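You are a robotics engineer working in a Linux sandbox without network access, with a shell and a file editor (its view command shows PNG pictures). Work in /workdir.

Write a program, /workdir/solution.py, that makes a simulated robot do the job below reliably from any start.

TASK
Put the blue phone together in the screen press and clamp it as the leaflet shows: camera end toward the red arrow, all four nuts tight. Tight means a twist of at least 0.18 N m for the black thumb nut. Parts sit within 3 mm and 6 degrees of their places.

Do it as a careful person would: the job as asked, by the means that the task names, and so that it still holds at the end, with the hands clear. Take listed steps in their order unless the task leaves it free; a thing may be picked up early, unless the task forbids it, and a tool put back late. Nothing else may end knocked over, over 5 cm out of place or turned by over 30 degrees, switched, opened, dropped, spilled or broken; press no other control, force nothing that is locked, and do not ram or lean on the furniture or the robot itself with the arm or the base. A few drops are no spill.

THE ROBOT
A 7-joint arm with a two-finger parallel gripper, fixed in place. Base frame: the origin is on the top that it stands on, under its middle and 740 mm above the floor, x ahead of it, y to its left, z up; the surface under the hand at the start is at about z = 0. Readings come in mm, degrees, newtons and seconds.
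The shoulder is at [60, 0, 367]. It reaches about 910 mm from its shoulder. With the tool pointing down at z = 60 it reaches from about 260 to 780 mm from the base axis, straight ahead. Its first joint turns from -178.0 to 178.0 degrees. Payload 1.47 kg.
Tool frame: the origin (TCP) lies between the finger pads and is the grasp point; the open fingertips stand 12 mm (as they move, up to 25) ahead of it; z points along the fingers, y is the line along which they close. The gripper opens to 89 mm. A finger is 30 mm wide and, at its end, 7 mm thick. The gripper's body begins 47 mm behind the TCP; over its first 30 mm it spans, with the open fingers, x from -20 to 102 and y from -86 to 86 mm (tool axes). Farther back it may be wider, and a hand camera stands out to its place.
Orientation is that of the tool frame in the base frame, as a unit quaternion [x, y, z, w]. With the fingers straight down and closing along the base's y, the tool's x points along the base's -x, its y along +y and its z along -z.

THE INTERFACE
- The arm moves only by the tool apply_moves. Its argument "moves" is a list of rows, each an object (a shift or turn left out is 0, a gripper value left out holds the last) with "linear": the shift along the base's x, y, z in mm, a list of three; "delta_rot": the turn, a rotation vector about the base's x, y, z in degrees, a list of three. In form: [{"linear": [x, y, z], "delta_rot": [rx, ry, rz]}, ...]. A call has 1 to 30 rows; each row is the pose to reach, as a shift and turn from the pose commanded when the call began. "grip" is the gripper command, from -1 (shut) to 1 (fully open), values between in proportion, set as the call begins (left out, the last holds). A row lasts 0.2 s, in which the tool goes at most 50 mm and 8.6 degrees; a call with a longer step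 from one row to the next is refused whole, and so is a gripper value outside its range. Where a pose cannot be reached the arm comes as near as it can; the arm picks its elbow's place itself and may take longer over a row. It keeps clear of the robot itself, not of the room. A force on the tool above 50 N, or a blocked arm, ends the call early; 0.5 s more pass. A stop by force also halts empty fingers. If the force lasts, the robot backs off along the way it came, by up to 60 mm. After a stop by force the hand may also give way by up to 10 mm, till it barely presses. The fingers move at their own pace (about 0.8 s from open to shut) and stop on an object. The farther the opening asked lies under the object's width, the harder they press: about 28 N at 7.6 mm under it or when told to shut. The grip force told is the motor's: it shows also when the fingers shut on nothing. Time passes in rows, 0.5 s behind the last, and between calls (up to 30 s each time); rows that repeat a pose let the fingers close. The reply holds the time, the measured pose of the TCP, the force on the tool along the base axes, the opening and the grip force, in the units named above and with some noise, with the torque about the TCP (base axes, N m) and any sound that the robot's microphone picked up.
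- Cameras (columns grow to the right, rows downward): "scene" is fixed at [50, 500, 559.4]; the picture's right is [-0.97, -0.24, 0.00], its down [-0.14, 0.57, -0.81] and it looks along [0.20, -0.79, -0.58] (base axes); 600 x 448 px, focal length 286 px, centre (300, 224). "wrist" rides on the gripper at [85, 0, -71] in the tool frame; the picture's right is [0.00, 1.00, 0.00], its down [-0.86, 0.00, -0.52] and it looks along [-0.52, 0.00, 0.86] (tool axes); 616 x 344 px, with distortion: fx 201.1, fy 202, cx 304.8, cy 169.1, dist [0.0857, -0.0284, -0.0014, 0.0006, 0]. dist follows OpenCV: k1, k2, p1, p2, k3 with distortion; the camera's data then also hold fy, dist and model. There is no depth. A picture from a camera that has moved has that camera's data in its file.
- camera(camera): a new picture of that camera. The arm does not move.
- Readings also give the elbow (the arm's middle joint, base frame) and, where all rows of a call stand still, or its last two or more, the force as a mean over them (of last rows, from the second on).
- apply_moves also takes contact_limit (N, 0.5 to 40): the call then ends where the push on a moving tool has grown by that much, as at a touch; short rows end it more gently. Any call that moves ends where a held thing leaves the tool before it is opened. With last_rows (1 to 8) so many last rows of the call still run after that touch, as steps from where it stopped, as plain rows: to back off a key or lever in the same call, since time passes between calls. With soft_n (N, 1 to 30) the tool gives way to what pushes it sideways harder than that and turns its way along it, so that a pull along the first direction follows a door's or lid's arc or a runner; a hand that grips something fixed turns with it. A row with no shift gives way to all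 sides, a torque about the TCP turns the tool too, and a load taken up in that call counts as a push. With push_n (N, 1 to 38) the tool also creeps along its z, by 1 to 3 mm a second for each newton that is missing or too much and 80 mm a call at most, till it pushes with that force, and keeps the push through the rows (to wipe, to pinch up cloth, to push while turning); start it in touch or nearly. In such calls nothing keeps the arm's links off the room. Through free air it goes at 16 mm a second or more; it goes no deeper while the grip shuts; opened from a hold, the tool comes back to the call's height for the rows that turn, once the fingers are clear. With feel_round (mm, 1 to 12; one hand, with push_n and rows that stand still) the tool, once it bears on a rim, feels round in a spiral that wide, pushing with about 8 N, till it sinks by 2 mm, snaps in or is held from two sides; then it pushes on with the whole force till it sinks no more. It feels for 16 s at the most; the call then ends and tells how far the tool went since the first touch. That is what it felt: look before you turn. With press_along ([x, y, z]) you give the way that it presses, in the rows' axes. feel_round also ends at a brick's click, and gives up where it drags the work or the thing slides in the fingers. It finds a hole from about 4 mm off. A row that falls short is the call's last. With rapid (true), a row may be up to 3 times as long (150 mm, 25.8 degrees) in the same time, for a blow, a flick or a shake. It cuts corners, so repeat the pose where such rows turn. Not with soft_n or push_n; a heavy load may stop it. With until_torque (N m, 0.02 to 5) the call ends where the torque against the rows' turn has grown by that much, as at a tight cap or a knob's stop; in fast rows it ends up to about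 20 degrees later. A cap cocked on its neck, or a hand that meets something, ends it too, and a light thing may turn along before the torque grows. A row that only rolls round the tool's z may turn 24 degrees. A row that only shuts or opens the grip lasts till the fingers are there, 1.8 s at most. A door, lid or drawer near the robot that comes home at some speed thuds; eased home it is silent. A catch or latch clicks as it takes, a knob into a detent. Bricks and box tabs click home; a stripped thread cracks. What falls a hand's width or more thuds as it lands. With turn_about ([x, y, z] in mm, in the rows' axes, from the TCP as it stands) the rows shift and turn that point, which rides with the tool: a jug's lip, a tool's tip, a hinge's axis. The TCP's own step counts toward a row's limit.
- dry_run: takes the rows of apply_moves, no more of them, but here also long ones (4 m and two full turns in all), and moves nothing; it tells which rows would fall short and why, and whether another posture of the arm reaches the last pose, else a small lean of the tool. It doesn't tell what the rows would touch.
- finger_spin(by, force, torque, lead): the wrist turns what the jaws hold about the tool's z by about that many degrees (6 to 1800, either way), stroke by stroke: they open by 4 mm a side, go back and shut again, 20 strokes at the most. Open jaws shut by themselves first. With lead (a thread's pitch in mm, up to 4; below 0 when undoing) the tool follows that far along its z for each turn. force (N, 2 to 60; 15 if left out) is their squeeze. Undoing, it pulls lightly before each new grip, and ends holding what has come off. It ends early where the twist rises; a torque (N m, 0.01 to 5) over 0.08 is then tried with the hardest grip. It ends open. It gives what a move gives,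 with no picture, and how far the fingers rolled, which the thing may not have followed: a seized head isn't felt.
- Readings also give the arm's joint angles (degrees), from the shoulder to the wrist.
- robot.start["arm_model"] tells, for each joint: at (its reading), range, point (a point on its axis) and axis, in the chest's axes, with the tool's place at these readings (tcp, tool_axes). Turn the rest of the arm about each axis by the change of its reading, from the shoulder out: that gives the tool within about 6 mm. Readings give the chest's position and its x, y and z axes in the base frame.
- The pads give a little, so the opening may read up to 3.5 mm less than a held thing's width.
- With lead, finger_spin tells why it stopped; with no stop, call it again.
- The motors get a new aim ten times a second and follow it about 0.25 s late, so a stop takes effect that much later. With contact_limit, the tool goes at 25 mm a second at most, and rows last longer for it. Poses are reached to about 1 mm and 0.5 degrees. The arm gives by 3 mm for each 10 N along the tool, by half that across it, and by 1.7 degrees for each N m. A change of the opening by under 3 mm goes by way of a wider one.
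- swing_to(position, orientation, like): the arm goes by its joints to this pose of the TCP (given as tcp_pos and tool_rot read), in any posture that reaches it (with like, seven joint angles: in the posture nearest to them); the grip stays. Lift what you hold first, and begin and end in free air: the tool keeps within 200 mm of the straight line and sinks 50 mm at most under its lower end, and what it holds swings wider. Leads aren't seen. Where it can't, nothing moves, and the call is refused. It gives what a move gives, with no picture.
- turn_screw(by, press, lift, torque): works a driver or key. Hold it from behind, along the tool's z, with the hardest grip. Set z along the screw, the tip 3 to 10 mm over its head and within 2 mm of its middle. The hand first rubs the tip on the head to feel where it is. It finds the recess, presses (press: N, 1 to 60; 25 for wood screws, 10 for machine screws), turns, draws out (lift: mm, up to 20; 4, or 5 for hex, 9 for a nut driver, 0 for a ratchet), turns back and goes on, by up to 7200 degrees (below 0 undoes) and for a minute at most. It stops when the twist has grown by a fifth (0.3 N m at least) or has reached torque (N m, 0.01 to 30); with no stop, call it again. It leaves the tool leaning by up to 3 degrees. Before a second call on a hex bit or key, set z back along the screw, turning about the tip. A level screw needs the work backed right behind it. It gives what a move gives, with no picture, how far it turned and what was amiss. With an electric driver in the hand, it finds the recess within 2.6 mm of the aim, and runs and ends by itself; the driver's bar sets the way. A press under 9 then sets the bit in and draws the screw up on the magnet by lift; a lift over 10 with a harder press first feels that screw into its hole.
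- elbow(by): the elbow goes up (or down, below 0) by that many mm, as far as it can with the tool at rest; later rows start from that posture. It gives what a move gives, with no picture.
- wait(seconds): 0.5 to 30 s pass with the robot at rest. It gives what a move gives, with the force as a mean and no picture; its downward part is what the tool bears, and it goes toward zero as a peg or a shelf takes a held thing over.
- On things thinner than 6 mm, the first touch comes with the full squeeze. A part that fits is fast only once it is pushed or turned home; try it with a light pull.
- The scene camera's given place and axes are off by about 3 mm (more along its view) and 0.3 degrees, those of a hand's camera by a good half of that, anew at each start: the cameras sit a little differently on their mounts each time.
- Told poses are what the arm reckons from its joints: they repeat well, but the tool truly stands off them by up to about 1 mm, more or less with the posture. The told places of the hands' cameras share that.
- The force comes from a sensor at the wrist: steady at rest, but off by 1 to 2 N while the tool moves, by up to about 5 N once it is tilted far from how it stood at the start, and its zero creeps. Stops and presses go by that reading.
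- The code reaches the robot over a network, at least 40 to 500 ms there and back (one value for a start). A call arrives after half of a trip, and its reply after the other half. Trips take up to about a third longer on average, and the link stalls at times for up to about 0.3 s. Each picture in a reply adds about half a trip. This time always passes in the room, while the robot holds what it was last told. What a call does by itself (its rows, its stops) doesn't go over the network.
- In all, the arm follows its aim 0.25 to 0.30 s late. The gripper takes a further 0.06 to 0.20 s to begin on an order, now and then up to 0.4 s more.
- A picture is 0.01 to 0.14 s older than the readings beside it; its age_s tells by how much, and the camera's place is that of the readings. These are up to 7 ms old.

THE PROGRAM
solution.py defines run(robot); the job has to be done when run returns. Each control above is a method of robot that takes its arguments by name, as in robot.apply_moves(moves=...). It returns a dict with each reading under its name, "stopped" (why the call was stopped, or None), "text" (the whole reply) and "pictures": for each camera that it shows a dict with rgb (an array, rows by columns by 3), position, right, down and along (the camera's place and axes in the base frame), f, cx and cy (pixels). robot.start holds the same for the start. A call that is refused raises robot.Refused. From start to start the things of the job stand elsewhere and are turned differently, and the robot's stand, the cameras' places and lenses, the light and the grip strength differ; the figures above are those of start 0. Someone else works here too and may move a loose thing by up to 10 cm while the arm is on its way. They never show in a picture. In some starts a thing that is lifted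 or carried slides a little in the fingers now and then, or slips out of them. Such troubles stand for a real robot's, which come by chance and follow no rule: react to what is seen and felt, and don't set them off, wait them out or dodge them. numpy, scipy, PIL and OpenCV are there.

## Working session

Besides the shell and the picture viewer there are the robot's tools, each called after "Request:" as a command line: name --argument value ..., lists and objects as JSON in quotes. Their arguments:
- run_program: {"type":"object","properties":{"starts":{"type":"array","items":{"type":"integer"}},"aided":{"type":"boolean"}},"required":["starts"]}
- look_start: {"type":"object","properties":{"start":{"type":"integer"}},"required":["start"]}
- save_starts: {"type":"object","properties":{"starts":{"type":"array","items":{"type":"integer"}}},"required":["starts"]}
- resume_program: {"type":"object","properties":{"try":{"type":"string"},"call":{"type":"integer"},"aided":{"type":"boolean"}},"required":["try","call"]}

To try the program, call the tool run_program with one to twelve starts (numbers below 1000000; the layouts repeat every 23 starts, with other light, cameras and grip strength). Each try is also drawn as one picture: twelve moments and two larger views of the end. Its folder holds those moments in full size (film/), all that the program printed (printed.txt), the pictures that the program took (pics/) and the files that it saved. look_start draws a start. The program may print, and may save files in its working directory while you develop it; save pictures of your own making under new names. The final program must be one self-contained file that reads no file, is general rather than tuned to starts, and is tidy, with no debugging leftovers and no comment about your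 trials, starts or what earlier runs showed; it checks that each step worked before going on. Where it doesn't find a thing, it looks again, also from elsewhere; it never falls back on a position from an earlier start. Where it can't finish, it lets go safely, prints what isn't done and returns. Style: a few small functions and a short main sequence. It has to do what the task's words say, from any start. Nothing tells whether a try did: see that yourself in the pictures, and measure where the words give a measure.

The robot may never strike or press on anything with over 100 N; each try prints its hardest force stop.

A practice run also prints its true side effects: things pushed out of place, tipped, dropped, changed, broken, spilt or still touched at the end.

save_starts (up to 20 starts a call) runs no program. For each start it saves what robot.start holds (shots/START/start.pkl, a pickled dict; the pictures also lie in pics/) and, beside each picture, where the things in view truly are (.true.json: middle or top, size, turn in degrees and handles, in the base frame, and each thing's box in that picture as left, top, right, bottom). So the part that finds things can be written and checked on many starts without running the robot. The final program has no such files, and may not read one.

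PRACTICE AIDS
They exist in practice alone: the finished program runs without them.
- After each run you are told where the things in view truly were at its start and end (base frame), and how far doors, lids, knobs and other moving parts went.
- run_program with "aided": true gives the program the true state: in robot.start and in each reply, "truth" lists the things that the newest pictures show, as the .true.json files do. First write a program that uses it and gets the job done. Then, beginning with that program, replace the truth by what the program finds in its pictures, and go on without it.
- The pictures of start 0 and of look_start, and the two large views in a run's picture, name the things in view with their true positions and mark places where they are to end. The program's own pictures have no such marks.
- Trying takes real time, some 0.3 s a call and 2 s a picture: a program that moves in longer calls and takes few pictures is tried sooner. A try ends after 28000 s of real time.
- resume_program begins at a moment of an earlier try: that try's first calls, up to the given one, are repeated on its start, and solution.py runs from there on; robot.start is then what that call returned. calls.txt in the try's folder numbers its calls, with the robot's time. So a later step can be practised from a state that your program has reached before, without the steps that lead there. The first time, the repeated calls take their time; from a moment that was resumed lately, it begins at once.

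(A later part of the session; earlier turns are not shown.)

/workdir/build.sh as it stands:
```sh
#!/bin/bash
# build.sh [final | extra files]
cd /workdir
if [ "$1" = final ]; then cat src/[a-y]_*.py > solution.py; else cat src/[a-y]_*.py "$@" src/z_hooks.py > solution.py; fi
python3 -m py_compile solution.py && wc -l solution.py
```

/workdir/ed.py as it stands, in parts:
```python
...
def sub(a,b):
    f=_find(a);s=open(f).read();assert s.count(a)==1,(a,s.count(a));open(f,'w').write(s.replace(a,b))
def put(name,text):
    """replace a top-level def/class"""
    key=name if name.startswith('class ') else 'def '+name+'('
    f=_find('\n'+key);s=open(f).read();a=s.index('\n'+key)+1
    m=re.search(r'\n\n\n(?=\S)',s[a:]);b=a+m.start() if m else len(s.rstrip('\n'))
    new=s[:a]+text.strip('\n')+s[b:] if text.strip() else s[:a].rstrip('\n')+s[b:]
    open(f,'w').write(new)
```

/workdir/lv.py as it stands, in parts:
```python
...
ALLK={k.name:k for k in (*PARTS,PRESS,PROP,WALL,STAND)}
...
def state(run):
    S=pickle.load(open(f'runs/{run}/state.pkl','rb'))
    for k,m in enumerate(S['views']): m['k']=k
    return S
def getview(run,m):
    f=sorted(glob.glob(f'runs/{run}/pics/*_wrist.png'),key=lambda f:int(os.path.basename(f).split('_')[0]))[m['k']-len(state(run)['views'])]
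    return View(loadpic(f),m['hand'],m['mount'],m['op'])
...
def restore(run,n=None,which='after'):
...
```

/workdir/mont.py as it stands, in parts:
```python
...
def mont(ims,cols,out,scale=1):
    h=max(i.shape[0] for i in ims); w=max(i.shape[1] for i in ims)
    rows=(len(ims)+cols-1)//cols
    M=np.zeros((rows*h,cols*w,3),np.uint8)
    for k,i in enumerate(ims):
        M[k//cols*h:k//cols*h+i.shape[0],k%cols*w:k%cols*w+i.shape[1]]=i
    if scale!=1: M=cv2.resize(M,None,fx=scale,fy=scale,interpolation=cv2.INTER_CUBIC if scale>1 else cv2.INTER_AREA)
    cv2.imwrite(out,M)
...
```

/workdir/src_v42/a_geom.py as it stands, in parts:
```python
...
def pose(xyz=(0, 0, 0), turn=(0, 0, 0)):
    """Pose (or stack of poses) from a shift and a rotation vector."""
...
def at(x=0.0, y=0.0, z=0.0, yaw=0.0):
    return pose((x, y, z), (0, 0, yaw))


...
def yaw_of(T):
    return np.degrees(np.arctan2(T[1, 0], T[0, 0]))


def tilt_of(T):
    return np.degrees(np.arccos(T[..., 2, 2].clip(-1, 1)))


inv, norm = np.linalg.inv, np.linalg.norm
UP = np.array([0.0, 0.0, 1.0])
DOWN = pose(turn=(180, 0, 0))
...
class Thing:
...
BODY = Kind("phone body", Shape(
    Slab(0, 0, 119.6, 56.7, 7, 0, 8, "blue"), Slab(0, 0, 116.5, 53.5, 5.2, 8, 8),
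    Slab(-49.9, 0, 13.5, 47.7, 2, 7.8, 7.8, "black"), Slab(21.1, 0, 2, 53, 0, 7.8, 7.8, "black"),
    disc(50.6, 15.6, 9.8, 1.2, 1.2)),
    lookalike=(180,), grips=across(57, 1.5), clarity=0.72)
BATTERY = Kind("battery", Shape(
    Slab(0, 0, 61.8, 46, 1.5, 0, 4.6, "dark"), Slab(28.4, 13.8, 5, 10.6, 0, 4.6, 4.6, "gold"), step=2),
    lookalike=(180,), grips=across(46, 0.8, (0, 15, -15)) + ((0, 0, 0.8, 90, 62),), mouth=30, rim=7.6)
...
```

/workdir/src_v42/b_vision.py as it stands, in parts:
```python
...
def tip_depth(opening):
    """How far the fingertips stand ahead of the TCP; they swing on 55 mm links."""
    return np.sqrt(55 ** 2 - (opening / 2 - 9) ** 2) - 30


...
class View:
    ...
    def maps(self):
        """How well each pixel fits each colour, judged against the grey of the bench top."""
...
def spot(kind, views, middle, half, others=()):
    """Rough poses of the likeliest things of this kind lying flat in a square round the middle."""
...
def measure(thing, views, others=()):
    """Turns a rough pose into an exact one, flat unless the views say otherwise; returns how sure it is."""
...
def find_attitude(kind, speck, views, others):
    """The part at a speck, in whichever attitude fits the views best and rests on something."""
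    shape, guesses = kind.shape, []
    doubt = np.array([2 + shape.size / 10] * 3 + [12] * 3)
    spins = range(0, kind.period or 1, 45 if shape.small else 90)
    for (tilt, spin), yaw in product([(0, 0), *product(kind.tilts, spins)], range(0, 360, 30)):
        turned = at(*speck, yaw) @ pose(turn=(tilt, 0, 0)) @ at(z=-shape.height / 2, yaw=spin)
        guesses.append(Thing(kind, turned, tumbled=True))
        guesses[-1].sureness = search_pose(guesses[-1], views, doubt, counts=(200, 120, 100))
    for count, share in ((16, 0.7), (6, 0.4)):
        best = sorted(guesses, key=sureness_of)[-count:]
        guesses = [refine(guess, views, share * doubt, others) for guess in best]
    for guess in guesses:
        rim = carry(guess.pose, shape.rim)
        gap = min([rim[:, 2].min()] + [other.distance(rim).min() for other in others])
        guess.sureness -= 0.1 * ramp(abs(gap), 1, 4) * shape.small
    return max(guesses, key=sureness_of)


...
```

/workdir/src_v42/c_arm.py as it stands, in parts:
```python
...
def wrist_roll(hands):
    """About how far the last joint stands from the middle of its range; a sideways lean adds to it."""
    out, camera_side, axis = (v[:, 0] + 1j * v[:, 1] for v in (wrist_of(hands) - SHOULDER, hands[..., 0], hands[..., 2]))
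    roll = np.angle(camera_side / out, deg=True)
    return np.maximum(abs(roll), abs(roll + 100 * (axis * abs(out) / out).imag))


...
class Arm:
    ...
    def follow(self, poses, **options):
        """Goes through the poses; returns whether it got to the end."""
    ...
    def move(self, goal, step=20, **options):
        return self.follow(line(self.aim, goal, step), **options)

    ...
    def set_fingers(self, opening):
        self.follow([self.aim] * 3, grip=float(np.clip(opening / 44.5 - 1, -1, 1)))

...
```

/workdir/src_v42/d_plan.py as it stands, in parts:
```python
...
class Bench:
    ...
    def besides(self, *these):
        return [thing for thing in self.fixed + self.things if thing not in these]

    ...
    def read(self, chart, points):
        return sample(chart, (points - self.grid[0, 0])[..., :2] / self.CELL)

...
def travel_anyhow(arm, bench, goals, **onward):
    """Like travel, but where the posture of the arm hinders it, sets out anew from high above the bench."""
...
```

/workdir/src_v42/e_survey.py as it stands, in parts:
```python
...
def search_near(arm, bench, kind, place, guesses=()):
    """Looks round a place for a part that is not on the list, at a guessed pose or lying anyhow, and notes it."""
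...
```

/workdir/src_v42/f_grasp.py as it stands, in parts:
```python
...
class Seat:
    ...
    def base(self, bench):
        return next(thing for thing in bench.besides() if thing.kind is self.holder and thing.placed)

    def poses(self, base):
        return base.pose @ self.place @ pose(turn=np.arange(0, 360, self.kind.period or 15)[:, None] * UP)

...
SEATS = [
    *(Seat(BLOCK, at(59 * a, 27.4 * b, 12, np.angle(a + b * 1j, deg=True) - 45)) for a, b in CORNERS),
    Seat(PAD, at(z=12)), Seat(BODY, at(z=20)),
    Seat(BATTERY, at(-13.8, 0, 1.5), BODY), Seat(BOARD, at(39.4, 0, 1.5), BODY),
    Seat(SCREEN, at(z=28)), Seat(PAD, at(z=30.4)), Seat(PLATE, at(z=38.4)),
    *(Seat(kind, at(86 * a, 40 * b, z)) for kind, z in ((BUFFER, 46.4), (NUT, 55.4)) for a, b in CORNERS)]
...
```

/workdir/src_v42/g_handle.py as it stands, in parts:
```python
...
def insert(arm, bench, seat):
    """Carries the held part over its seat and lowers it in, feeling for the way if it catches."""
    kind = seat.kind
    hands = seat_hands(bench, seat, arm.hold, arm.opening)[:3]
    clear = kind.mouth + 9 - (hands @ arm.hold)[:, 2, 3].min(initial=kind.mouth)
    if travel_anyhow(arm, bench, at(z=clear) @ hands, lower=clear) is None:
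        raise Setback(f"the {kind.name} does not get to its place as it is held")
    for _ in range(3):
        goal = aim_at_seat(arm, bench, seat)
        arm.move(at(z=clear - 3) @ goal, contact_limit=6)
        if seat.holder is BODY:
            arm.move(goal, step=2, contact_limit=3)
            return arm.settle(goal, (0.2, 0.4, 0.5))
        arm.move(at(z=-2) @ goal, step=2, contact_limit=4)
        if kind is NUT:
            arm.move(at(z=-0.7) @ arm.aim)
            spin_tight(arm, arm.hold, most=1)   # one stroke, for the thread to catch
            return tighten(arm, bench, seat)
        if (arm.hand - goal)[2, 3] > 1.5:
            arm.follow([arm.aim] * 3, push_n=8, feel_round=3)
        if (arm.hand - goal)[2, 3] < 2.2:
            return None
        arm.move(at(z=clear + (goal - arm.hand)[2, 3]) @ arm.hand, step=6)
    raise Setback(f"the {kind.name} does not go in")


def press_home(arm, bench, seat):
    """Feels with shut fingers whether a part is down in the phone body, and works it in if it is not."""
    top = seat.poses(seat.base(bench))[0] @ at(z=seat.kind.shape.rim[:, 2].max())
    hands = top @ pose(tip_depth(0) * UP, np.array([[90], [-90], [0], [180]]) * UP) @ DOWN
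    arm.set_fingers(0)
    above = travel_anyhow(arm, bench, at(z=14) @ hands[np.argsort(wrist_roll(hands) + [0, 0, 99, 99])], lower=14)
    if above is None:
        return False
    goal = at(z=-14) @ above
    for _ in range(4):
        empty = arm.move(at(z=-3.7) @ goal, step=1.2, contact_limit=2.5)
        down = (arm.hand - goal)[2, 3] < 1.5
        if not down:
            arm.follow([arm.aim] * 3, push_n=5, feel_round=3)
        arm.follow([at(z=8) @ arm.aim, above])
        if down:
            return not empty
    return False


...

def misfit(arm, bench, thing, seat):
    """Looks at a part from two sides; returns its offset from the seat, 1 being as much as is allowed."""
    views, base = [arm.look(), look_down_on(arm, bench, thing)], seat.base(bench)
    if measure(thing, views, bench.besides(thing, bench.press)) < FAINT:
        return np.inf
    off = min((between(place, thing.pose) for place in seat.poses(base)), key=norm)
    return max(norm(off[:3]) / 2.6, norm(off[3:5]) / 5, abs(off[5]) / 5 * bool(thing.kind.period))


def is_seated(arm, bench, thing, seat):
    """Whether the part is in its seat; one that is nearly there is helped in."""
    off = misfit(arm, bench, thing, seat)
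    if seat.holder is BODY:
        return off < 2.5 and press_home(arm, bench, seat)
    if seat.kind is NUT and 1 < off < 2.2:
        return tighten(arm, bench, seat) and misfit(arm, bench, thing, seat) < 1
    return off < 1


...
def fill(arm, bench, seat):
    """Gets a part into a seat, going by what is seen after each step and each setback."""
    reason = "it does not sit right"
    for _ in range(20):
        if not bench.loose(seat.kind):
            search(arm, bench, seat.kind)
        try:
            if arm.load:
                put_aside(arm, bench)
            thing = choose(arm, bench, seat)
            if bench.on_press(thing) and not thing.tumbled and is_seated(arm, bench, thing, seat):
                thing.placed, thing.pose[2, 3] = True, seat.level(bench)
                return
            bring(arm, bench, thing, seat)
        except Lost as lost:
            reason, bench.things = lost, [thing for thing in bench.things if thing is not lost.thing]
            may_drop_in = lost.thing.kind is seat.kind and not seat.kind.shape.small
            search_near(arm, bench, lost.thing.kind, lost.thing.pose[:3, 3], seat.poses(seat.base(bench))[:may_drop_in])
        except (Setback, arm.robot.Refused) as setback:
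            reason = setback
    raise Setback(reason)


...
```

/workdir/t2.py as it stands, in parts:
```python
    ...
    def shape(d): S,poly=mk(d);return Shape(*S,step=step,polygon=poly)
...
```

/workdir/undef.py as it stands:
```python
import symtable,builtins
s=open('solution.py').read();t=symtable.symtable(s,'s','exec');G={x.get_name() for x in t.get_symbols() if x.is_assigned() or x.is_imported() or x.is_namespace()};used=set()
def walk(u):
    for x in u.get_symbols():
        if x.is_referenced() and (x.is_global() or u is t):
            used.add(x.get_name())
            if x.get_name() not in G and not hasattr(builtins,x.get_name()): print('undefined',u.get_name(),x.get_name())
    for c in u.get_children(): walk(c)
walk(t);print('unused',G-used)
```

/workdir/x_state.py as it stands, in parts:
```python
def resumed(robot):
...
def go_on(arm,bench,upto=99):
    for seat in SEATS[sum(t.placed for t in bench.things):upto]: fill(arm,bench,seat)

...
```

```bash
cd /workdir && cat src/d_plan.py; cat x_t.py; cat mkres.py
```

```text
# ---------------------------------------------------------------- finding a way

class Bench:
    """What is known of the bench: fixed things, parts, and a map of whatever else covers it."""
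    CELL, HALF = 4, 600

    def __init__(self, press, leaflets):
        self.press, self.things, self.failed_grasps = press, [], []
        wall = Thing(WALL, at(*carry(leaflets[0].pose, (0, 150, 0))[:2], yaw=yaw_of(press.pose)))
        self.screens = [Thing(STAND, at()), wall] + leaflets
        self.homes = {leaflet: leaflet.pose[:3, 3] for leaflet in leaflets}
        self.fixed = [press] + self.screens
        self.grid = square_grid(self.HALF, self.CELL) + press.pose[:3, 3]
        self.bare, self.heights = np.zeros(self.grid.shape[:2], bool), np.zeros(self.grid.shape[:2], "f4")

    def besides(self, *these):
        return [thing for thing in self.fixed + self.things if thing not in these]

    def loose(self, kind=None):
        return [thing for thing in self.things if not thing.placed and kind in (None, thing.kind)]

    def on_press(self, thing):
        return PRESS.shape.outline_distance(self.press.local(thing.pose[:3, 3])) < 0

    def astray(self, thing):
        return thing.tumbled or thing.pose[2, 3] > 14 or self.on_press(thing)

    def rivals(self, thing):
        return [other for other in self.things if same_patch(thing, other) or same_patch(other, thing)]

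    def admit(self, thing):
        """Notes a sighting, unless a surer one explains the same patch."""
        rivals = self.rivals(thing)
        if thing.sureness > SURE and all(thing.sureness > r.sureness and not self.astray(r) for r in rivals):
            self.things = [other for other in self.things if other not in rivals] + [thing]

    @contextmanager
    def trying(self, grasp):
        """Remembers a grasp that leads to a setback, so that another is chosen next."""
        try:
            yield
        except Setback:
            self.failed_grasps.append(grasp.hand)
            raise

    def map_clutter(self, views):
        """Notes where the bench is bare, and elsewhere up to what height no view saw past what is there."""
        bare = cv2.erode((mosaic(views, "bare", self.grid, self.fixed) > 0.5).astype("u1"), np.ones((3, 3)))
        patches = cv2.connectedComponents(bare | self.covered_by(self.press, 20))[1]
        self.bare, solid = patches == patches[len(patches) // 2, len(patches) // 2], True
        for z in (2, 7, 12, 18, 25, 33, 42, 52, 64):
            points = self.grid + z * UP
            shown = np.array([view.shows(points, self.fixed) for view in views])
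            bare = np.array([sample(view.maps["bare"], view.project(points)) for view in views])
            solid &= (bare * shown).sum(0) <= np.minimum(1.3, shown.sum(0) / 2)
            self.heights[solid] = z + 3
        for thing in [self.press] + [thing for thing in self.things if thing.sureness > 0.62]:
            self.unmap(thing)

    def unmap(self, thing):
        """Takes a recognised thing out of the clutter; under it there is bare bench, or what it rests on."""
        self.heights[self.covered_by(thing)] = 0
        if thing.pose[2, 3] < 1.5 and tilt_of(thing.pose) < 2:
            self.bare |= self.covered_by(thing, 14) & (self.heights == 0)
        elif not self.astray(thing):
            self.heights[self.covered_by(thing, -8)] = 0.7 * thing.pose[2, 3]

    def covered_by(self, thing, margin=5):
        return thing.kind.shape.outline_distance(thing.local(self.grid)) < margin

    def read(self, chart, points):
        return sample(chart, (points - self.grid[0, 0])[..., :2] / self.CELL)

    def overlap(self, hands, balls):
        """For each pose of the hand, about how many of the balls dip into the clutter."""
        ring = np.array([(0.85 * np.cos(a), 0.85 * np.sin(a), -0.7) for a in np.arange(8) * np.pi / 4])
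        points = carry(hands, balls[:, :3])[:, :, None] + balls[:, 3, None, None] * ring
        points = points.reshape(len(hands), -1, 3)
        return ramp(self.read(self.heights, points) - points[..., 2].clip(0), 0, 10).sum(1) / len(ring)

    def clears(self, hands, balls, floor):
        """For each pose of the hand, whether it keeps above that floor and well above the clutter."""
        centres = carry(hands, balls[:, :3])
        least = np.maximum(floor, self.read(cv2.dilate(self.heights, np.ones((9, 9))), centres) + 15)
        return (centres[..., 2] - balls[:, 3] > least).all(1)


def hand_balls(opening):
    """The hand as balls (x, y, z, radius) in the tool frame; the large ones include a margin."""
    y, tip = opening / 2, tip_depth(opening)
    side = [(x, y + 3.5, tip - up, 3.5) for up in (3, 10) for x in (-12, -6, 0, 6, 12)]
    side += [(x, y + out, tip - 1, 1.3) for out in (1, 6) for x in (-14, 14)]
    side += [(x, y + 6, tip - up, 6) for up in (21, 31) for x in (-10, 0, 10)]
    side += [(-6, y + 10, tip - 45, 12), (6, y + 10, tip - 45, 12), (0, y + 18, tip - 60, 18),
             (0, y + 25, tip - 80, 22), (0, 15, -70, 26), (0, 38, -70, 26), (0, 22, -100, 42),
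             (0, 22, -135, 42), (0, 45, -163, 22)]
    middle = [(-32, 0, -100, 28), (93, 0, -83, 25), (62, 0, -104, 22),
              (0, 0, -175, 46), (0, 0, -215, 46), (0, 0, -255, 55)]
    return np.array([np.multiply(ball, (1, s, 1, 1)) for ball in side for s in (1, -1)] + middle)


def body_balls(arm):
    """The hand as it is now, with what it holds."""
    if not arm.load:
        return hand_balls(arm.opening)
    rim = arm.load.kind.shape.rim
    rim = carry(arm.hold, rim[::len(rim) // 70 + 1])
    return np.r_[hand_balls(arm.opening), np.c_[rim, np.ones(len(rim))]]


def room(hands, balls, obstacles):
    """For each pose of the hand, the least gap between the obstacles and the balls or the forearm."""
    wrist = wrist_of(hands)[:, None]
    forearm = wrist + np.array([[0], [0.12], [0.25]]) * (SHOULDER + 120 * UP - wrist)
    centres = np.concatenate([carry(hands, balls[:, :3]), forearm], 1)
    radii = np.broadcast_to(np.r_[balls[:, 3], 70, 65, 65], centres.shape[:2])
    gaps = np.where(radii > 10, centres[..., 2] - radii, 30)
    for thing in obstacles:
        near = np.square(centres - thing.pose[:3, 3]).sum(2) < (radii + thing.kind.shape.extent + 25) ** 2
        if near.any():
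            gaps[near] = np.minimum(gaps[near], thing.distance(centres[near]) - radii[near])
    return gaps.min(1)


def routes(arm, bench, goal):
    """Clear ways to the goal, the lowest first: straight out, round the first joint, straight in."""
    balls, obstacles = body_balls(arm), bench.besides(arm.load)
    margin, floor = (7, 18) if arm.load else (12, 42)

    def in_open_air(hands):
        return (bench.clears(hands, balls, floor).all() and in_reach(hands).all()
                and room(hands, balls, obstacles).min() > margin)

    def exits(hand):
        least, found = min(room(hand[None], balls, obstacles)[0], 3) - 1, {}
        inward = (SHOULDER - hand[:3, 3]) / norm(SHOULDER - hand[:3, 3])
        outward = carry(at(yaw=to_polar(hand)[1]), (0.6, 0, 0.8))
        ways = (UP, -hand[:3, 2], inward if stretch(hand) > 220 else outward)
        for length, way in product((0, 15, 30, 50, 80, 120, 180, 260, 340), ways):
            leg = line(hand, nudge(hand, [*(length * way), 0, 0, 0]), 10)
            if in_open_air(leg[-1:]) and room(leg, balls, obstacles).min() > least:
                found[tuple((length * way / 5).round())] = length * (2 - way[2]), leg[-1]
        return found.values()

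    if room(goal[None], balls, obstacles)[0] < -1:
        return
    for (_, out), (_, into) in sorted(product(exits(arm.aim), exits(goal)), key=lambda p: p[0][0] + p[1][0]):
        if in_open_air(arc(out, into, 10)):
            step = 30 if arm.load else 38
            yield [*line(arm.aim, out, 0.7 * step), out, *arc(out, into, step), into], line(into, goal, 20)


def travel(arm, bench, goals, lower=0, then=np.eye(4)):
    """Goes through free air to the first goal that it can get to and go on from; returns it, or None."""
    for goal in goals:
        for route, way_in in islice(routes(arm, bench, goal), 0, 11, 5):
            if arm.can_follow([*route[::-max(3, len(route) // 20)][::-1], goal, at(z=-lower) @ goal @ then]):
                if arm.follow(route) and (unlike(arm.aim, goal) < 1 or arm.follow(way_in, contact_limit=6)):
                    arm.lift_elbow()
                    return goal
                if arm.stopped:
                    arm.move(at(z=15) @ arm.aim, contact_limit=10)
                    raise Blocked("something is in the way of the arm")
                break
    return None


def untwist(arm, bench):
    """Work close to the column can turn the forearm over; high above the bench it is brought back."""
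    azimuth = np.clip(to_polar(arm.hand)[1], -60, 60)
    high = from_polar([380, azimuth, 350, np.clip(to_polar(arm.hand)[3] + arm.joints[6] / 2, -120, 120), 0, 0])
    if travel(arm, bench, [high]) is not None and abs(arm.joints[4]) > 80:
        with suppress(arm.robot.Refused):
            turn = Rotation.from_matrix(high[:3, :3]).as_quat()
            arm.note(arm.robot.swing_to(position=high[:3, 3].tolist(), orientation=turn.tolist(),
                                        like=[float(azimuth), -15, 0, 130, 0, 60, 0]))
            arm.lift_elbow()


def travel_anyhow(arm, bench, goals, **onward):
    """Like travel, but where the posture of the arm hinders it, sets out anew from high above the bench."""
    for attempt in range(3 * bool(len(goals))):
        with suppress(Blocked):
            if attempt:
                untwist(arm, bench)
            goal = travel(arm, bench, goals, **onward)
            if goal is not None:
                return goal
    return None


def viewpoints(arm, bench, target, distance, roll):
    """Poses of the hand from which the camera sees the target from above, the best first."""
    azimuth = to_polar(at(*target) @ DOWN)[1]
    wish, leeway = np.array([0, -14, roll, 0, -0.3]), np.array([12, 10, 50, 0.2, 0.12])
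    drawn = wish + leeway * RANDOM.normal(size=(1000, 5)) * np.linspace(0.1, 2.5, 1000)[:, None]
    drawn = drawn[(abs(drawn[:, 3:] - wish[3:]) < (0.7, 0.28)).all(1)]
    turns = Rotation.from_euler("xyz", drawn[:, :3] + [0, 0, azimuth], degrees=True)
    hands = pose(turn=turns.as_rotvec(degrees=True)) @ DOWN
    cameras = hands @ arm.mount
    rays = np.einsum("nij,nj->ni", cameras[:, :3, :3], np.c_[drawn[:, 3:], np.ones(len(drawn))])
    rays /= norm(rays, axis=1, keepdims=True)
    farther = RANDOM.choice([0, 0, 25, 50], len(rays))
    eyes = target - (distance + farther[:, None]) * rays
    hands[:, :3, 3] = eyes - cameras[:, :3, 3]
    cost = np.square((drawn - wish) / leeway).sum(1) + np.square(rays[:, :2] / 0.2).sum(1) + farther / 12
    cost += 12 * ramp(norm((wrist_of(hands) - SHOULDER)[:, :2], axis=1), 190, 120)
    balls = np.r_[hand_balls(89), hand_balls(arm.opening)]
    free = (in_reach(hands) & (wrist_roll(hands) < 140) & bench.clears(hands, balls, 43)
            & (room(hands, np.r_[balls, hand_balls(30)], bench.besides()) > 14))
    order = [k for k in np.argsort(cost) if free[k]]
    return list(islice((hands[k] for k in order if in_sight(target[None], eyes[k], bench.screens)[0]), 0, 60, 12))


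def look_at(arm, bench, target, distance, roll=0):
    if abs(arm.joints[4]) > 80:
        untwist(arm, bench)
    places = (hand for farther in (0, 30, 90) for hand in viewpoints(arm, bench, target, distance + farther, roll))
    if travel(arm, bench, places) is None:
        raise Setback("no place to look from")
    if arm.opening < 85:
        arm.set_fingers(89)
    return arm.look()


def look_round(arm, bench, target, distance):
    """Views of a place from three sides, as far as the arm gets there."""
    views = []
    for yaw in RANDOM.uniform(0, 120) + np.array([0, 120, 240, 60, 180, 300]):
        with suppress(Setback):
            if len(views) < 3:
                views.append(look_at(arm, bench, carry(at(*target, yaw), (0.45 * distance, 0, 0)), distance))
    return views

def run(robot):
    arm,bench=resumed(robot)
    for t in bench.things:
        if t.kind is PAD and tilt_of(t.pose)>20: t.tumbled=True
    go_on(arm,bench,5)
"""mkres.py RUN N [before|after]: writes x_state.py giving resumed(robot)->arm,bench ; default run continues the job"""
from lv import *
import base64,zlib
run,n=sys.argv[1],int(sys.argv[2]);S=state(run)
m=max((m for m in S['views'] if m['n']<=n),key=lambda m:m['n']);which=sys.argv[3] if len(sys.argv)>3 else 'after'
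print('view',m['n'],m['load'])
D=dict(T=[(a,p.tolist(),float(s),bool(pl)) for a,p,s,pl in m[which]],mount=m['mount'].tolist(),hold=None if m['hold'] is None else m['hold'].tolist(),load=m['load'],cl=restore(run,n)[1].bare.astype(int).tolist(),h=restore(run,n)[1].heights.astype(int).tolist())
open('x_state.py','w').write(f'''

def resumed(robot):
    import base64,zlib,pickle
    D=pickle.loads(zlib.decompress(base64.b64decode({base64.b64encode(zlib.compress(pickle.dumps(D)))!r})))
    K={{k.name:k for k in (*PARTS,PRESS,PROP,WALL,STAND)}};T=[Thing(K[n],np.array(p),s,pl) for n,p,s,pl in D['T']]
    b=Bench(T[0],[t for t in T if t.kind is PROP]);b.things=[t for t in T if t.kind in PARTS]
    b.bare=np.array(D['cl'])>0;b.heights=np.array(D['h'],'f4')
    st=dict(robot.start,pictures=dict(wrist=dict(right=[1,0,0],down=[0,1,0],along=[0,0,1],position=[0,0,0])));robot.start=st
    a=Arm(robot);a.mount=np.array(D['mount']);_S['n']={n}
    if D['load']: a.hold=np.array(D['hold']);a.load=min((t for t in b.things if t.kind.name==D['load']),key=lambda t:norm((t.pose-a.hand)[:3,3]))
    return a,b

def go_on(arm,bench,upto=99):
    for seat in SEATS[sum(t.placed for t in bench.things):upto]: fill(arm,bench,seat)

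def run(robot):
    go_on(*resumed(robot),{os.environ.get('UPTO',99)})
''')
```

```bash
cd /workdir && cat ed.py; ls *.py | tr '\n' ' '; grep -l find_attitude *.py; for f in runs/04[0-2]*/log.txt runs/03[5-9]*/log.txt; do grep -H '< find_attitude' $f | cut -c1-140; done | head -60
```

```text
import re,glob
def _find(a):
    fs=[f for f in sorted(glob.glob('/workdir/src/[a-y]_*.py')) if a in open(f).read()]
    assert len(fs)==1,(a,fs);return fs[0]
def sub(a,b):
    f=_find(a);s=open(f).read();assert s.count(a)==1,(a,s.count(a));open(f,'w').write(s.replace(a,b))
def put(name,text):
    """replace a top-level def/class"""
    key=name if name.startswith('class ') else 'def '+name+'('
    f=_find('\n'+key);s=open(f).read();a=s.index('\n'+key)+1
    m=re.search(r'\n\n\n(?=\S)',s[a:]);b=a+m.start() if m else len(s.rstrip('\n'))
    new=s[:a]+text.strip('\n')+s[b:] if text.strip() else s[:a].rstrip('\n')+s[b:]
    open(f,'w').write(new)
ba.py base_probe.py bench1.py bench2.py bench3.py bench4.py bench5.py bt.py dev.py dr.py e1.py e2.py ed.py exp_common.py gr.py hv.py lf.py lv.py mkres.py mont.py mv.py off.py ph.py solution.py st.py sv.py t1.py t10.py t11.py t12.py t13.py t14.py t15.py t16.py t17.py t18.py t19.py t2.py t20.py t21.py t22.py t23.py t24.py t25.py t26.py t27.py t28.py t29.py t3.py t30.py t4.py t5.py t6.py t7.py t8.py t9.py top.py tr.py undef.py x1.py x_find.py x_hard.py x_post.py x_state.py x_survey.py x_t.py solution.py
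t13.py
runs/040_start231/log.txt:[328] < find_attitude body(2.9,-436.6,2.3 y-25.8 t2.1)s0.69 cpu 4.1
runs/040_start232/log.txt:[356] < find_attitude screen(195.6,-650.6,8.4 y0.8 t0.1)s0.87 cpu 3.8
runs/040_start239/log.txt:[198] < find_attitude block(65.8,-416.7,0.2 y160.0 t1.0)s0.64 cpu 4.5
runs/040_start239/log.txt:[476] < find_attitude pad(89.2,-262.4,0.4 y34.6 t0.4)s0.94 cpu 1.8
runs/040_start239/log.txt:[510] < find_attitude pad(87.7,-290.2,0.9 y-106.3 t1.7)s0.93 cpu 2.2
runs/040_start249/log.txt:[248] < find_attitude block(524.8,73.1,69.5 y87.3 t74.8)s0.11 cpu 4.3
runs/040_start249/log.txt:[259] < find_attitude block(214.1,-74.3,18.0 y-85.0 t91.2)s0.14 cpu 3.9
runs/040_start249/log.txt:[278] < find_attitude block(549.7,113.9,29.6 y144.0 t83.6)s0.26 cpu 4.6
runs/040_start249/log.txt:[287] < find_attitude block(388.1,96.7,0.4 y-113.6 t1.2)s0.57 cpu 4.7
runs/040_start251/log.txt:[273] < find_attitude pad(438.7,-69.1,33.2 y-15.7 t20.1)s0.83 cpu 2.1
runs/040_start251/log.txt:[305] < find_attitude pad(430.1,-172.1,19.5 y-45.8 t41.9)s0.82 cpu 2.6
runs/040_start251/log.txt:[363] < find_attitude pad(431.9,-169.5,16.9 y-45.7 t36.2)s0.82 cpu 2.1
runs/041_start251/log.txt:[447] < find_attitude pad(411.7,-335.2,1.3 y133.8 t1.7)s0.91 cpu 2.3
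runs/042_start238/log.txt:[357] < find_attitude board(458.0,-262.2,0.1 y-92.6 t0.3)s0.82 cpu 3.0
runs/042_start241/log.txt:[372] < find_attitude board(482.9,-623.4,1.3 y-78.0 t1.7)s0.82 cpu 2.4
runs/042_start247/log.txt:[350] < find_attitude battery(185.8,-369.6,21.5 y-179.4 t5.0)s0.52 cpu 3.0
runs/039_start111/log.txt:[363] < find_attitude battery(556.5,-162.9,5.1 y-27.3 t8.9)s0.74 cpu 2.8
runs/039_start118/log.txt:[171] < find_attitude block(374.7,438.2,0.1 y96.8 t0.5)s0.62 cpu 3.9
runs/039_start118/log.txt:[620] < find_attitude buffer(96.5,438.4,0.2 y-88.4 t1.0)s0.89 cpu 1.9
runs/039_start118/log.txt:[661] < find_attitude buffer(228.6,331.6,0.1 y-115.1 t0.4)s0.87 cpu 2.1
runs/039_start135/log.txt:[265] < find_attitude pad(159.6,-351.4,33.8 y-83.9 t1.7)s0.95 cpu 1.9
```

```bash
cd /workdir && python3 - <<'E'
from ed import *
sub('''    spins = range(0, kind.period or 1, 45 if shape.small else 90)
    for (tilt, spin), yaw in product([(0, 0), *product(kind.tilts, spins)], range(0, 360, 30)):
        turned = at(*speck, yaw) @ pose(turn=(tilt, 0, 0)) @ at(z=-shape.height / 2, yaw=spin)
        guesses.append(Thing(kind, turned, tumbled=True))
''','''    spins = range(0, kind.period or 1, 45 if shape.small else 90)
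    starts = [at(*speck, yaw) @ pose(turn=(tilt, 0, 0)) @ at(z=-shape.height / 2, yaw=spin)
              for (tilt, spin), yaw in product([(0, 0), *product(kind.tilts, spins)], range(0, 360, 30))]
    for start in starts + [flat.pose for flat in spot(kind, views, speck - shape.height * UP, shape.size / 2)]:
        guesses.append(Thing(kind, start, tumbled=True))
''')
sub('''            may_drop_in = lost.thing.kind is seat.kind and not seat.kind.shape.small
            search_near(arm, bench, lost.thing.kind, lost.thing.pose[:3, 3], seat.poses(seat.base(bench))[:may_drop_in])
''','''            dropped_in = [at(z=lift) @ seat.poses(seat.base(bench))[0] for lift in (0, 4)
                          if lost.thing.kind is seat.kind and not seat.kind.shape.small]
            search_near(arm, bench, lost.thing.kind, lost.thing.pose[:3, 3], dropped_in)
''')
put('press_home','''
def press_home(arm, bench, thing, seat):
    """Feels with shut fingers whether a part is down in the phone body, and slides it in if it is not."""
    place = seat.poses(seat.base(bench))[0]
    hands = place @ pose((seat.kind.shape.height + tip_depth(0)) * UP, np.outer([90, -90, 0, 180], UP)) @ DOWN
    aside = (thing.pose - place)[:3, 3] * (1 - UP)
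    hands = pose(aside + 14 * UP) @ hands[np.argsort(wrist_roll(hands) + [0, 0, 99, 99])]
    arm.set_fingers(0)
    above = travel_anyhow(arm, bench, hands, lower=14)
    if above is None:
        return False
    goal = pose(-aside - 14 * UP) @ above
    for _ in range(4):
        empty = arm.move(at(z=-17.7) @ above, step=1.2, contact_limit=2.5)
        down = (arm.hand - goal)[2, 3] < 1.5
        if not down:
            arm.move(pose((goal - arm.aim)[:3, 3] * (1 - UP)) @ arm.aim, step=1, push_n=5)
            arm.follow([arm.aim] * 3, push_n=5, feel_round=3)
            above = at(z=14) @ goal
        arm.follow([at(z=8) @ arm.aim, above])
        if down:
            return not empty
    return False
''')
sub('''    return max(norm(off[:3]) / 2.6, norm(off[3:5]) / 5, abs(off[5]) / 5 * bool(thing.kind.period))''',
'''    return max(norm(off[:3]) / allowed, norm(off[3:5]) / 5, abs(off[5]) / 5 * bool(thing.kind.period))''')
sub('def misfit(arm, bench, thing, seat):','def misfit(arm, bench, thing, seat, allowed=2.6):')
sub('''    off = misfit(arm, bench, thing, seat)
    if seat.holder is BODY:
        return off < 2.5 and press_home(arm, bench, seat)
''','''    if seat.holder is BODY:
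        return misfit(arm, bench, thing, seat, allowed=6) < 2.5 and press_home(arm, bench, thing, seat)
    off = misfit(arm, bench, thing, seat)
''')
E
./build.sh; python3 undef.py
cat > t1.py <<'E'
from lv import *
import re
for f in sorted(glob.glob('runs/0[34][0-9]*/log.txt')):
    run=f.split('/')[1]
    if int(run[:3])<39 or run.startswith('041'): continue
    s=open(f).read()
    for mm in re.finditer(r'\[(\d+)\] > find_attitude ([a-z ]+?) \[([^\]]*)\].*\n.*< find_attitude (\S+ \S+ \S+)',s):
        n=int(mm[1]);kind=ALLK[mm[2]];speck=np.array(mm[3].split(),float)
        a,bench,m=restore(run,n,'before')
        views=[getview(run,x) for x in [x for x in state(run)['views'] if x['n']<=n][-3:]]
        t=find_attitude(kind,speck,views,bench.besides())
        print(run,n,mm[4],'->',t.pose[:3,3].round(1),yaw_of(t.pose).round(1),tilt_of(t.pose).round(1),'%.2f'%t.sureness)
E
python3 t1.py
```

```text
1956 solution.py
unused set()
039_start111 363 battery(556.5,-162.9,5.1 y-27.3 t8.9)s0.74 -> [ 556.5 -162.9    5.1] -27.3 8.9 0.74
039_start118 171 block(374.7,438.2,0.1 y96.8 t0.5)s0.62 -> [374.7 438.2   0.1] 96.7 0.6 0.62
039_start118 620 buffer(96.5,438.4,0.2 y-88.4 t1.0)s0.89 -> [ 96.5 438.4   0.2] -29.2 1.0 0.89
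039_start118 661 buffer(228.6,331.6,0.1 y-115.1 t0.4)s0.87 -> [228.6 331.5   0.1] 82.6 0.7 0.87
039_start135 265 pad(159.6,-351.4,33.8 y-83.9 t1.7)s0.95 -> [ 159.6 -351.4   33.8] -83.9 1.7 0.94
040_start231 328 body(2.9,-436.6,2.3 y-25.8 t2.1)s0.69 -> [   3.1 -436.7    2. ] -25.8 1.8 0.71
040_start232 356 screen(195.6,-650.6,8.4 y0.8 t0.1)s0.87 -> [ 195.6 -650.6    8.4] 0.8 0.1 0.87
040_start239 198 block(65.8,-416.7,0.2 y160.0 t1.0)s0.64 -> [  65.8 -416.7    0.3] 160.0 1.0 0.64
040_start239 476 pad(89.2,-262.4,0.4 y34.6 t0.4)s0.94 -> [  89.2 -262.4    0.4] -145.4 0.4 0.93
040_start239 510 pad(87.7,-290.2,0.9 y-106.3 t1.7)s0.93 -> [  87.7 -290.2    0.9] -106.3 1.6 0.93
040_start249 248 block(524.8,73.1,69.5 y87.3 t74.8)s0.11 -> [535.8  91.2  38.2] 130.0 17.1 0.14
040_start249 259 block(214.1,-74.3,18.0 y-85.0 t91.2)s0.14 -> [214.5 -73.7  17.4] -88.6 90.5 0.13
040_start249 278 block(549.7,113.9,29.6 y144.0 t83.6)s0.26 -> [548.  116.7  27.6] 146.2 73.0 0.29
040_start249 287 block(388.1,96.7,0.4 y-113.6 t1.2)s0.57 -> [388.1  96.8   0.4] -113.6 1.2 0.57
040_start251 273 pad(438.7,-69.1,33.2 y-15.7 t20.1)s0.83 -> [438.7 -69.1  33.2] -15.7 20.1 0.83
040_start251 305 pad(430.1,-172.1,19.5 y-45.8 t41.9)s0.82 -> [ 430.1 -172.1   19.5] -45.8 41.9 0.82
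040_start251 363 pad(431.9,-169.5,16.9 y-45.7 t36.2)s0.82 -> [ 431.9 -169.5   17. ] -45.7 36.3 0.83
042_start238 357 board(458.0,-262.2,0.1 y-92.6 t0.3)s0.82 -> [ 458.  -262.2    0.1] -92.6 0.3 0.81
042_start241 372 board(482.9,-623.4,1.3 y-78.0 t1.7)s0.82 -> [ 482.9 -623.4    1.3] -78.0 1.8 0.82
042_start247 350 battery(185.8,-369.6,21.5 y-179.4 t5.0)s0.52 -> [ 185.9 -369.6   23. ] -179.4 9.3 0.51
```

```bash
cd /workdir && cat > t1.py <<'E'
from lv import *
run='042_start247';n=350
a,bench,m=restore(run,n,'before');kind=BATTERY;speck=np.array([187.3,-364.1,27.])
views=[getview(run,x) for x in [x for x in state(run)['views'] if x['n']<=n][-3:]]
for half in (19,38):
  for f in spot(kind,views,speck-4.6*UP,half):
    print(half,f.pose[:3,3],yaw_of(f.pose),end=' ');print(measure(f,views,bench.besides()),f.pose[:3,3].round(1),yaw_of(f.pose))
mont([np.uint8(cv2.cvtColor(255*v.maps[c],8))[:,150:460] for c in('dark','gold') for v in views]+[np.uint8(v.rgb[:,150:460,::-1]) for v in views],3,'tmp/a.png')
E
python3 t1.py
```

```text
19 [ 195.3 -370.1   22.4] 0.0 0.4747332845158242 [ 193.4 -369.6   22.5] -0.07983676613218951
19 [ 185.3 -420.1   22.4] 180.0 0.32921041316910427 [ 187.2 -415.8   22.2] 179.94843866458183
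19 [ 153.3 -370.1   22.4] 180.0 0.149052402300356 [ 155.  -370.3   22.4] -178.37435183747755
38 [ 195.3 -370.1   22.4] 0.0 0.47519048634604627 [ 193.4 -369.6   22.5] -0.11739695892845496
38 [ 193.3 -410.1   22.4] -12.000000000000032 0.3694261018995225 [ 190.3 -405.    22.3] 165.5092312073713
38 [ 261.3 -346.1   22.4] -12.000000000000032 0.074609288413575 [ 251.3 -344.2   22.3] -11.394284765146784
```

View /workdir/tmp/a.png

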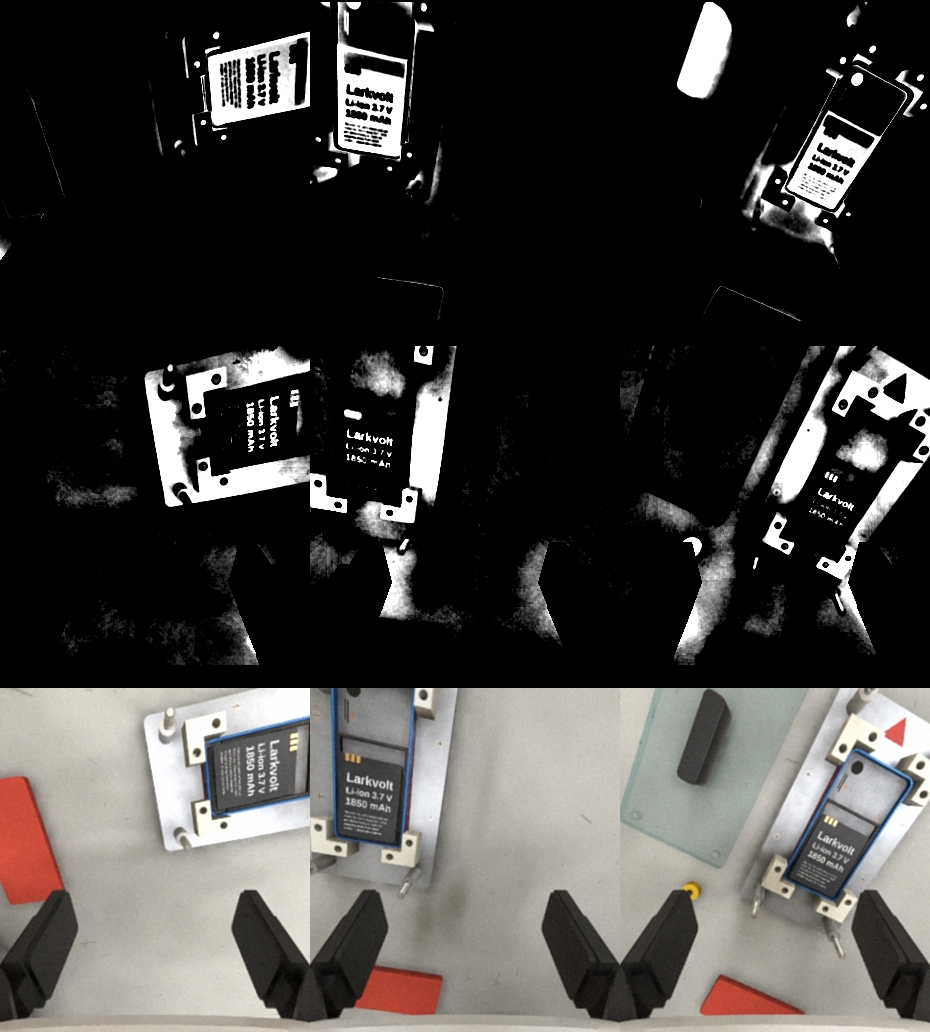

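```bash
cd /workdir && python3 - <<'E'
from ed import *
sub('''    starts = [at(*speck, yaw) @ pose(turn=(tilt, 0, 0)) @ at(z=-shape.height / 2, yaw=spin)
              for (tilt, spin), yaw in product([(0, 0), *product(kind.tilts, spins)], range(0, 360, 30))]
    for start in starts + [flat.pose for flat in spot(kind, views, speck - shape.height * UP, shape.size / 2)]:
        guesses.append(Thing(kind, start, tumbled=True))
''','''    flat = product([0], [0], (0, shape.size / 3, -shape.size / 3))
    for (tilt, spin, shift), yaw in product([*flat, *product(kind.tilts, spins, [0])], range(0, 360, 30)):
        turned = at(*speck, yaw) @ pose(turn=(tilt, 0, 0)) @ at(shift, 0, -shape.height / 2, spin)
        guesses.append(Thing(kind, turned, tumbled=True))
''')
E
./build.sh; python3 undef.py
cat > t1.py <<'E'
from lv import *
import re
for f in sorted(glob.glob('runs/0[34][0-9]*/log.txt')):
    run=f.split('/')[1]
    if int(run[:3])<39 or run.startswith('041'): continue
    s=open(f).read()
    for mm in re.finditer(r'\[(\d+)\] > find_attitude ([a-z ]+?) \[([^\]]*)\].*\n.*< find_attitude (\S+ \S+ \S+)',s):
        n=int(mm[1]);kind=ALLK[mm[2]];speck=np.array(mm[3].split(),float)
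        a,bench,m=restore(run,n,'before')
        views=[getview(run,x) for x in [x for x in state(run)['views'] if x['n']<=n][-3:]]
        for k in range(1+4*('247' in run)):
          t=find_attitude(kind,speck,views,bench.besides())
          print(run,n,mm[4],'->',t.pose[:3,3].round(1),yaw_of(t.pose).round(1),tilt_of(t.pose).round(1),'%.2f'%t.sureness)
E
python3 t1.py
```

```text
1956 solution.py
unused set()
039_start111 363 battery(556.5,-162.9,5.1 y-27.3 t8.9)s0.74 -> [ 556.5 -162.9    5.1] -27.3 8.9 0.74
039_start118 171 block(374.7,438.2,0.1 y96.8 t0.5)s0.62 -> [374.7 438.2   0.1] 96.7 0.6 0.62
039_start118 620 buffer(96.5,438.4,0.2 y-88.4 t1.0)s0.89 -> [ 96.5 438.4   0.2] 59.8 0.9 0.89
039_start118 661 buffer(228.6,331.6,0.1 y-115.1 t0.4)s0.87 -> [228.6 331.5   0.1] -96.3 0.6 0.87
039_start135 265 pad(159.6,-351.4,33.8 y-83.9 t1.7)s0.95 -> [ 159.6 -351.4   33.8] 96.1 1.7 0.94
040_start231 328 body(2.9,-436.6,2.3 y-25.8 t2.1)s0.69 -> [   3.1 -436.6    1.8] -25.8 1.6 0.74
040_start232 356 screen(195.6,-650.6,8.4 y0.8 t0.1)s0.87 -> [ 195.6 -650.6    8.4] 0.8 0.1 0.90
040_start239 198 block(65.8,-416.7,0.2 y160.0 t1.0)s0.64 -> [  65.8 -416.7    0.2] 160.0 1.0 0.64
040_start239 476 pad(89.2,-262.4,0.4 y34.6 t0.4)s0.94 -> [  89.2 -262.4    0.4] -145.4 0.3 0.95
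040_start239 510 pad(87.7,-290.2,0.9 y-106.3 t1.7)s0.93 -> [  87.7 -290.2    0.7] -106.3 1.4 0.94
040_start249 248 block(524.8,73.1,69.5 y87.3 t74.8)s0.11 -> [524.6  74.5  67.7] 91.9 73.6 0.12
040_start249 259 block(214.1,-74.3,18.0 y-85.0 t91.2)s0.14 -> [237.1 -74.4  18.3] -93.8 90.7 0.10
040_start249 278 block(549.7,113.9,29.6 y144.0 t83.6)s0.26 -> [548.7 116.5  29.1] 145.6 73.2 0.31
040_start249 287 block(388.1,96.7,0.4 y-113.6 t1.2)s0.57 -> [388.1  96.7   0.4] -113.6 1.2 0.57
040_start251 273 pad(438.7,-69.1,33.2 y-15.7 t20.1)s0.83 -> [438.6 -69.2  32.7] 164.3 20.1 0.85
040_start251 305 pad(430.1,-172.1,19.5 y-45.8 t41.9)s0.82 -> [ 430.1 -172.1   19.4] -45.8 41.9 0.83
040_start251 363 pad(431.9,-169.5,16.9 y-45.7 t36.2)s0.82 -> [ 431.9 -169.5   17. ] 134.3 36.3 0.84
042_start238 357 board(458.0,-262.2,0.1 y-92.6 t0.3)s0.82 -> [ 458.  -262.2    0.1] -92.6 0.3 0.83
042_start241 372 board(482.9,-623.4,1.3 y-78.0 t1.7)s0.82 -> [ 482.9 -623.4    1.3] -78.0 1.6 0.83
042_start247 350 battery(185.8,-369.6,21.5 y-179.4 t5.0)s0.52 -> [ 190.4 -380.9   24.3] -89.8 4.7 0.70
042_start247 350 battery(185.8,-369.6,21.5 y-179.4 t5.0)s0.52 -> [ 190.4 -380.9   24.3] -89.7 4.7 0.70
042_start247 350 battery(185.8,-369.6,21.5 y-179.4 t5.0)s0.52 -> [ 190.4 -380.9   24.4] -89.8 4.7 0.70
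042_start247 350 battery(185.8,-369.6,21.5 y-179.4 t5.0)s0.52 -> [ 190.4 -380.9   24.4] -89.8 4.7 0.70
042_start247 350 battery(185.8,-369.6,21.5 y-179.4 t5.0)s0.52 -> [ 190.4 -380.9   24.4] -89.8 4.8 0.70
```

```bash
cd /workdir && python3 mkres.py 042_start247 331 && cat > x_t.py <<'E'

def run(robot):
    arm,bench=resumed(robot)
    bench.things=[t for t in bench.things if t.kind is not BATTERY]
    seat=SEATS[6]
    search_near(arm,bench,BATTERY,np.array([190.3,-391.1,54.]),[at(z=lift) @ seat.poses(seat.base(bench))[0] for lift in (0, 4)])
    go_on(arm,bench,8)
E
./build.sh x_state.py x_t.py; sed -n 329,334p runs/042_start247/calls.txt | cut -c1-150
```

```text
view 322 None
1981 solution.py
329 694.5 s apply_moves
330 696.4 s apply_moves
331 697.9 s apply_moves
332 698.5 s dry_run
333 702.2 s apply_moves
334 704.1 s apply_moves
```

Request:
resume_program --try "042_start247" --call 331 --aided true

```text
start 247: the program ran to its end; ended at 833 s after 65 calls; force stops 0; side effects: none; picture: runs/043_start247/film.png
truly, at the start (base frame, mm): cream corner block middle [78.0, -392.0, 11.0], turned -48.0 degrees; cream corner block middle [420.0, -145.0, 11.0], turned 116.0 degrees; cream corner block middle [168.0, -99.0, 11.0], turned -107.0 degrees; cream corner block middle [359.0, -256.0, 11.0], turned -138.0 degrees; red press pad middle [172.0, -247.0, 4.0], turned -5.0 degrees; red press pad middle [164.0, -162.0, 4.0], turned -2.0 degrees; blue phone body middle [35.0, -554.0, 4.0], turned 177.0 degrees; small main board middle [321.0, -638.0, 12.0], turned -95.0 degrees; slim black battery middle [271.0, -566.0, 2.0], turned -93.0 degrees; white touch screen middle [122.0, -645.0, 8.0], turned -8.0 degrees; clear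 press plate middle [322.0, -416.0, 16.0], turned -91.0 degrees; yellow buffer middle [292.0, -281.0, 5.0], turned 154.0 degrees; yellow buffer middle [298.0, -209.0, 5.0], turned -62.0 degrees; yellow buffer middle [303.0, -84.0, 5.0], turned -91.0 degrees; yellow buffer middle [403.0, -502.0, 5.0], turned -103.0 degrees; black thumb nut middle [381.0, -692.0, 7.0], turned -154.0 degrees
truly, at the end (base frame, mm): cream corner block middle [218.0, -464.0, 23.0], turned -90.0 degrees; cream corner block middle [162.0, -346.0, 23.0], turned 90.0 degrees; cream corner block middle [218.0, -346.0, 23.0], turned 0.0 degrees; cream corner block middle [162.0, -464.0, 23.0], turned -180.0 degrees; red press pad middle [190.0, -404.0, 16.0], turned 91.0 degrees; red press pad middle [164.0, -162.0, 4.0], turned -2.0 degrees; blue phone body middle [190.0, -405.0, 24.0], turned -90.0 degrees; small main board middle [191.0, -444.0, 24.0], turned -89.0 degrees; slim black battery middle [191.0, -390.0, 24.0], turned -90.0 degrees; white touch screen middle [122.0, -645.0, 8.0], turned -8.0 degrees; clear press plate middle [322.0, -416.0, 16.0], turned -91.0 degrees; yellow buffer middle [292.0, -281.0, 5.0], turned 154.0 degrees; yellow buffer middle [403.0, -502.0, 5.0], turned -103.0 degrees; black thumb nut middle [381.0, -692.0, 7.0], turned -154.0 degrees; black thumb nut middle [536.0, -655.0, 7.0], turned 37.0 degrees; black thumb nut middle [451.0, -661.0, 7.0], turned 86.0 degrees
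calls 396 pics 10 cpu 10 wall 396
```

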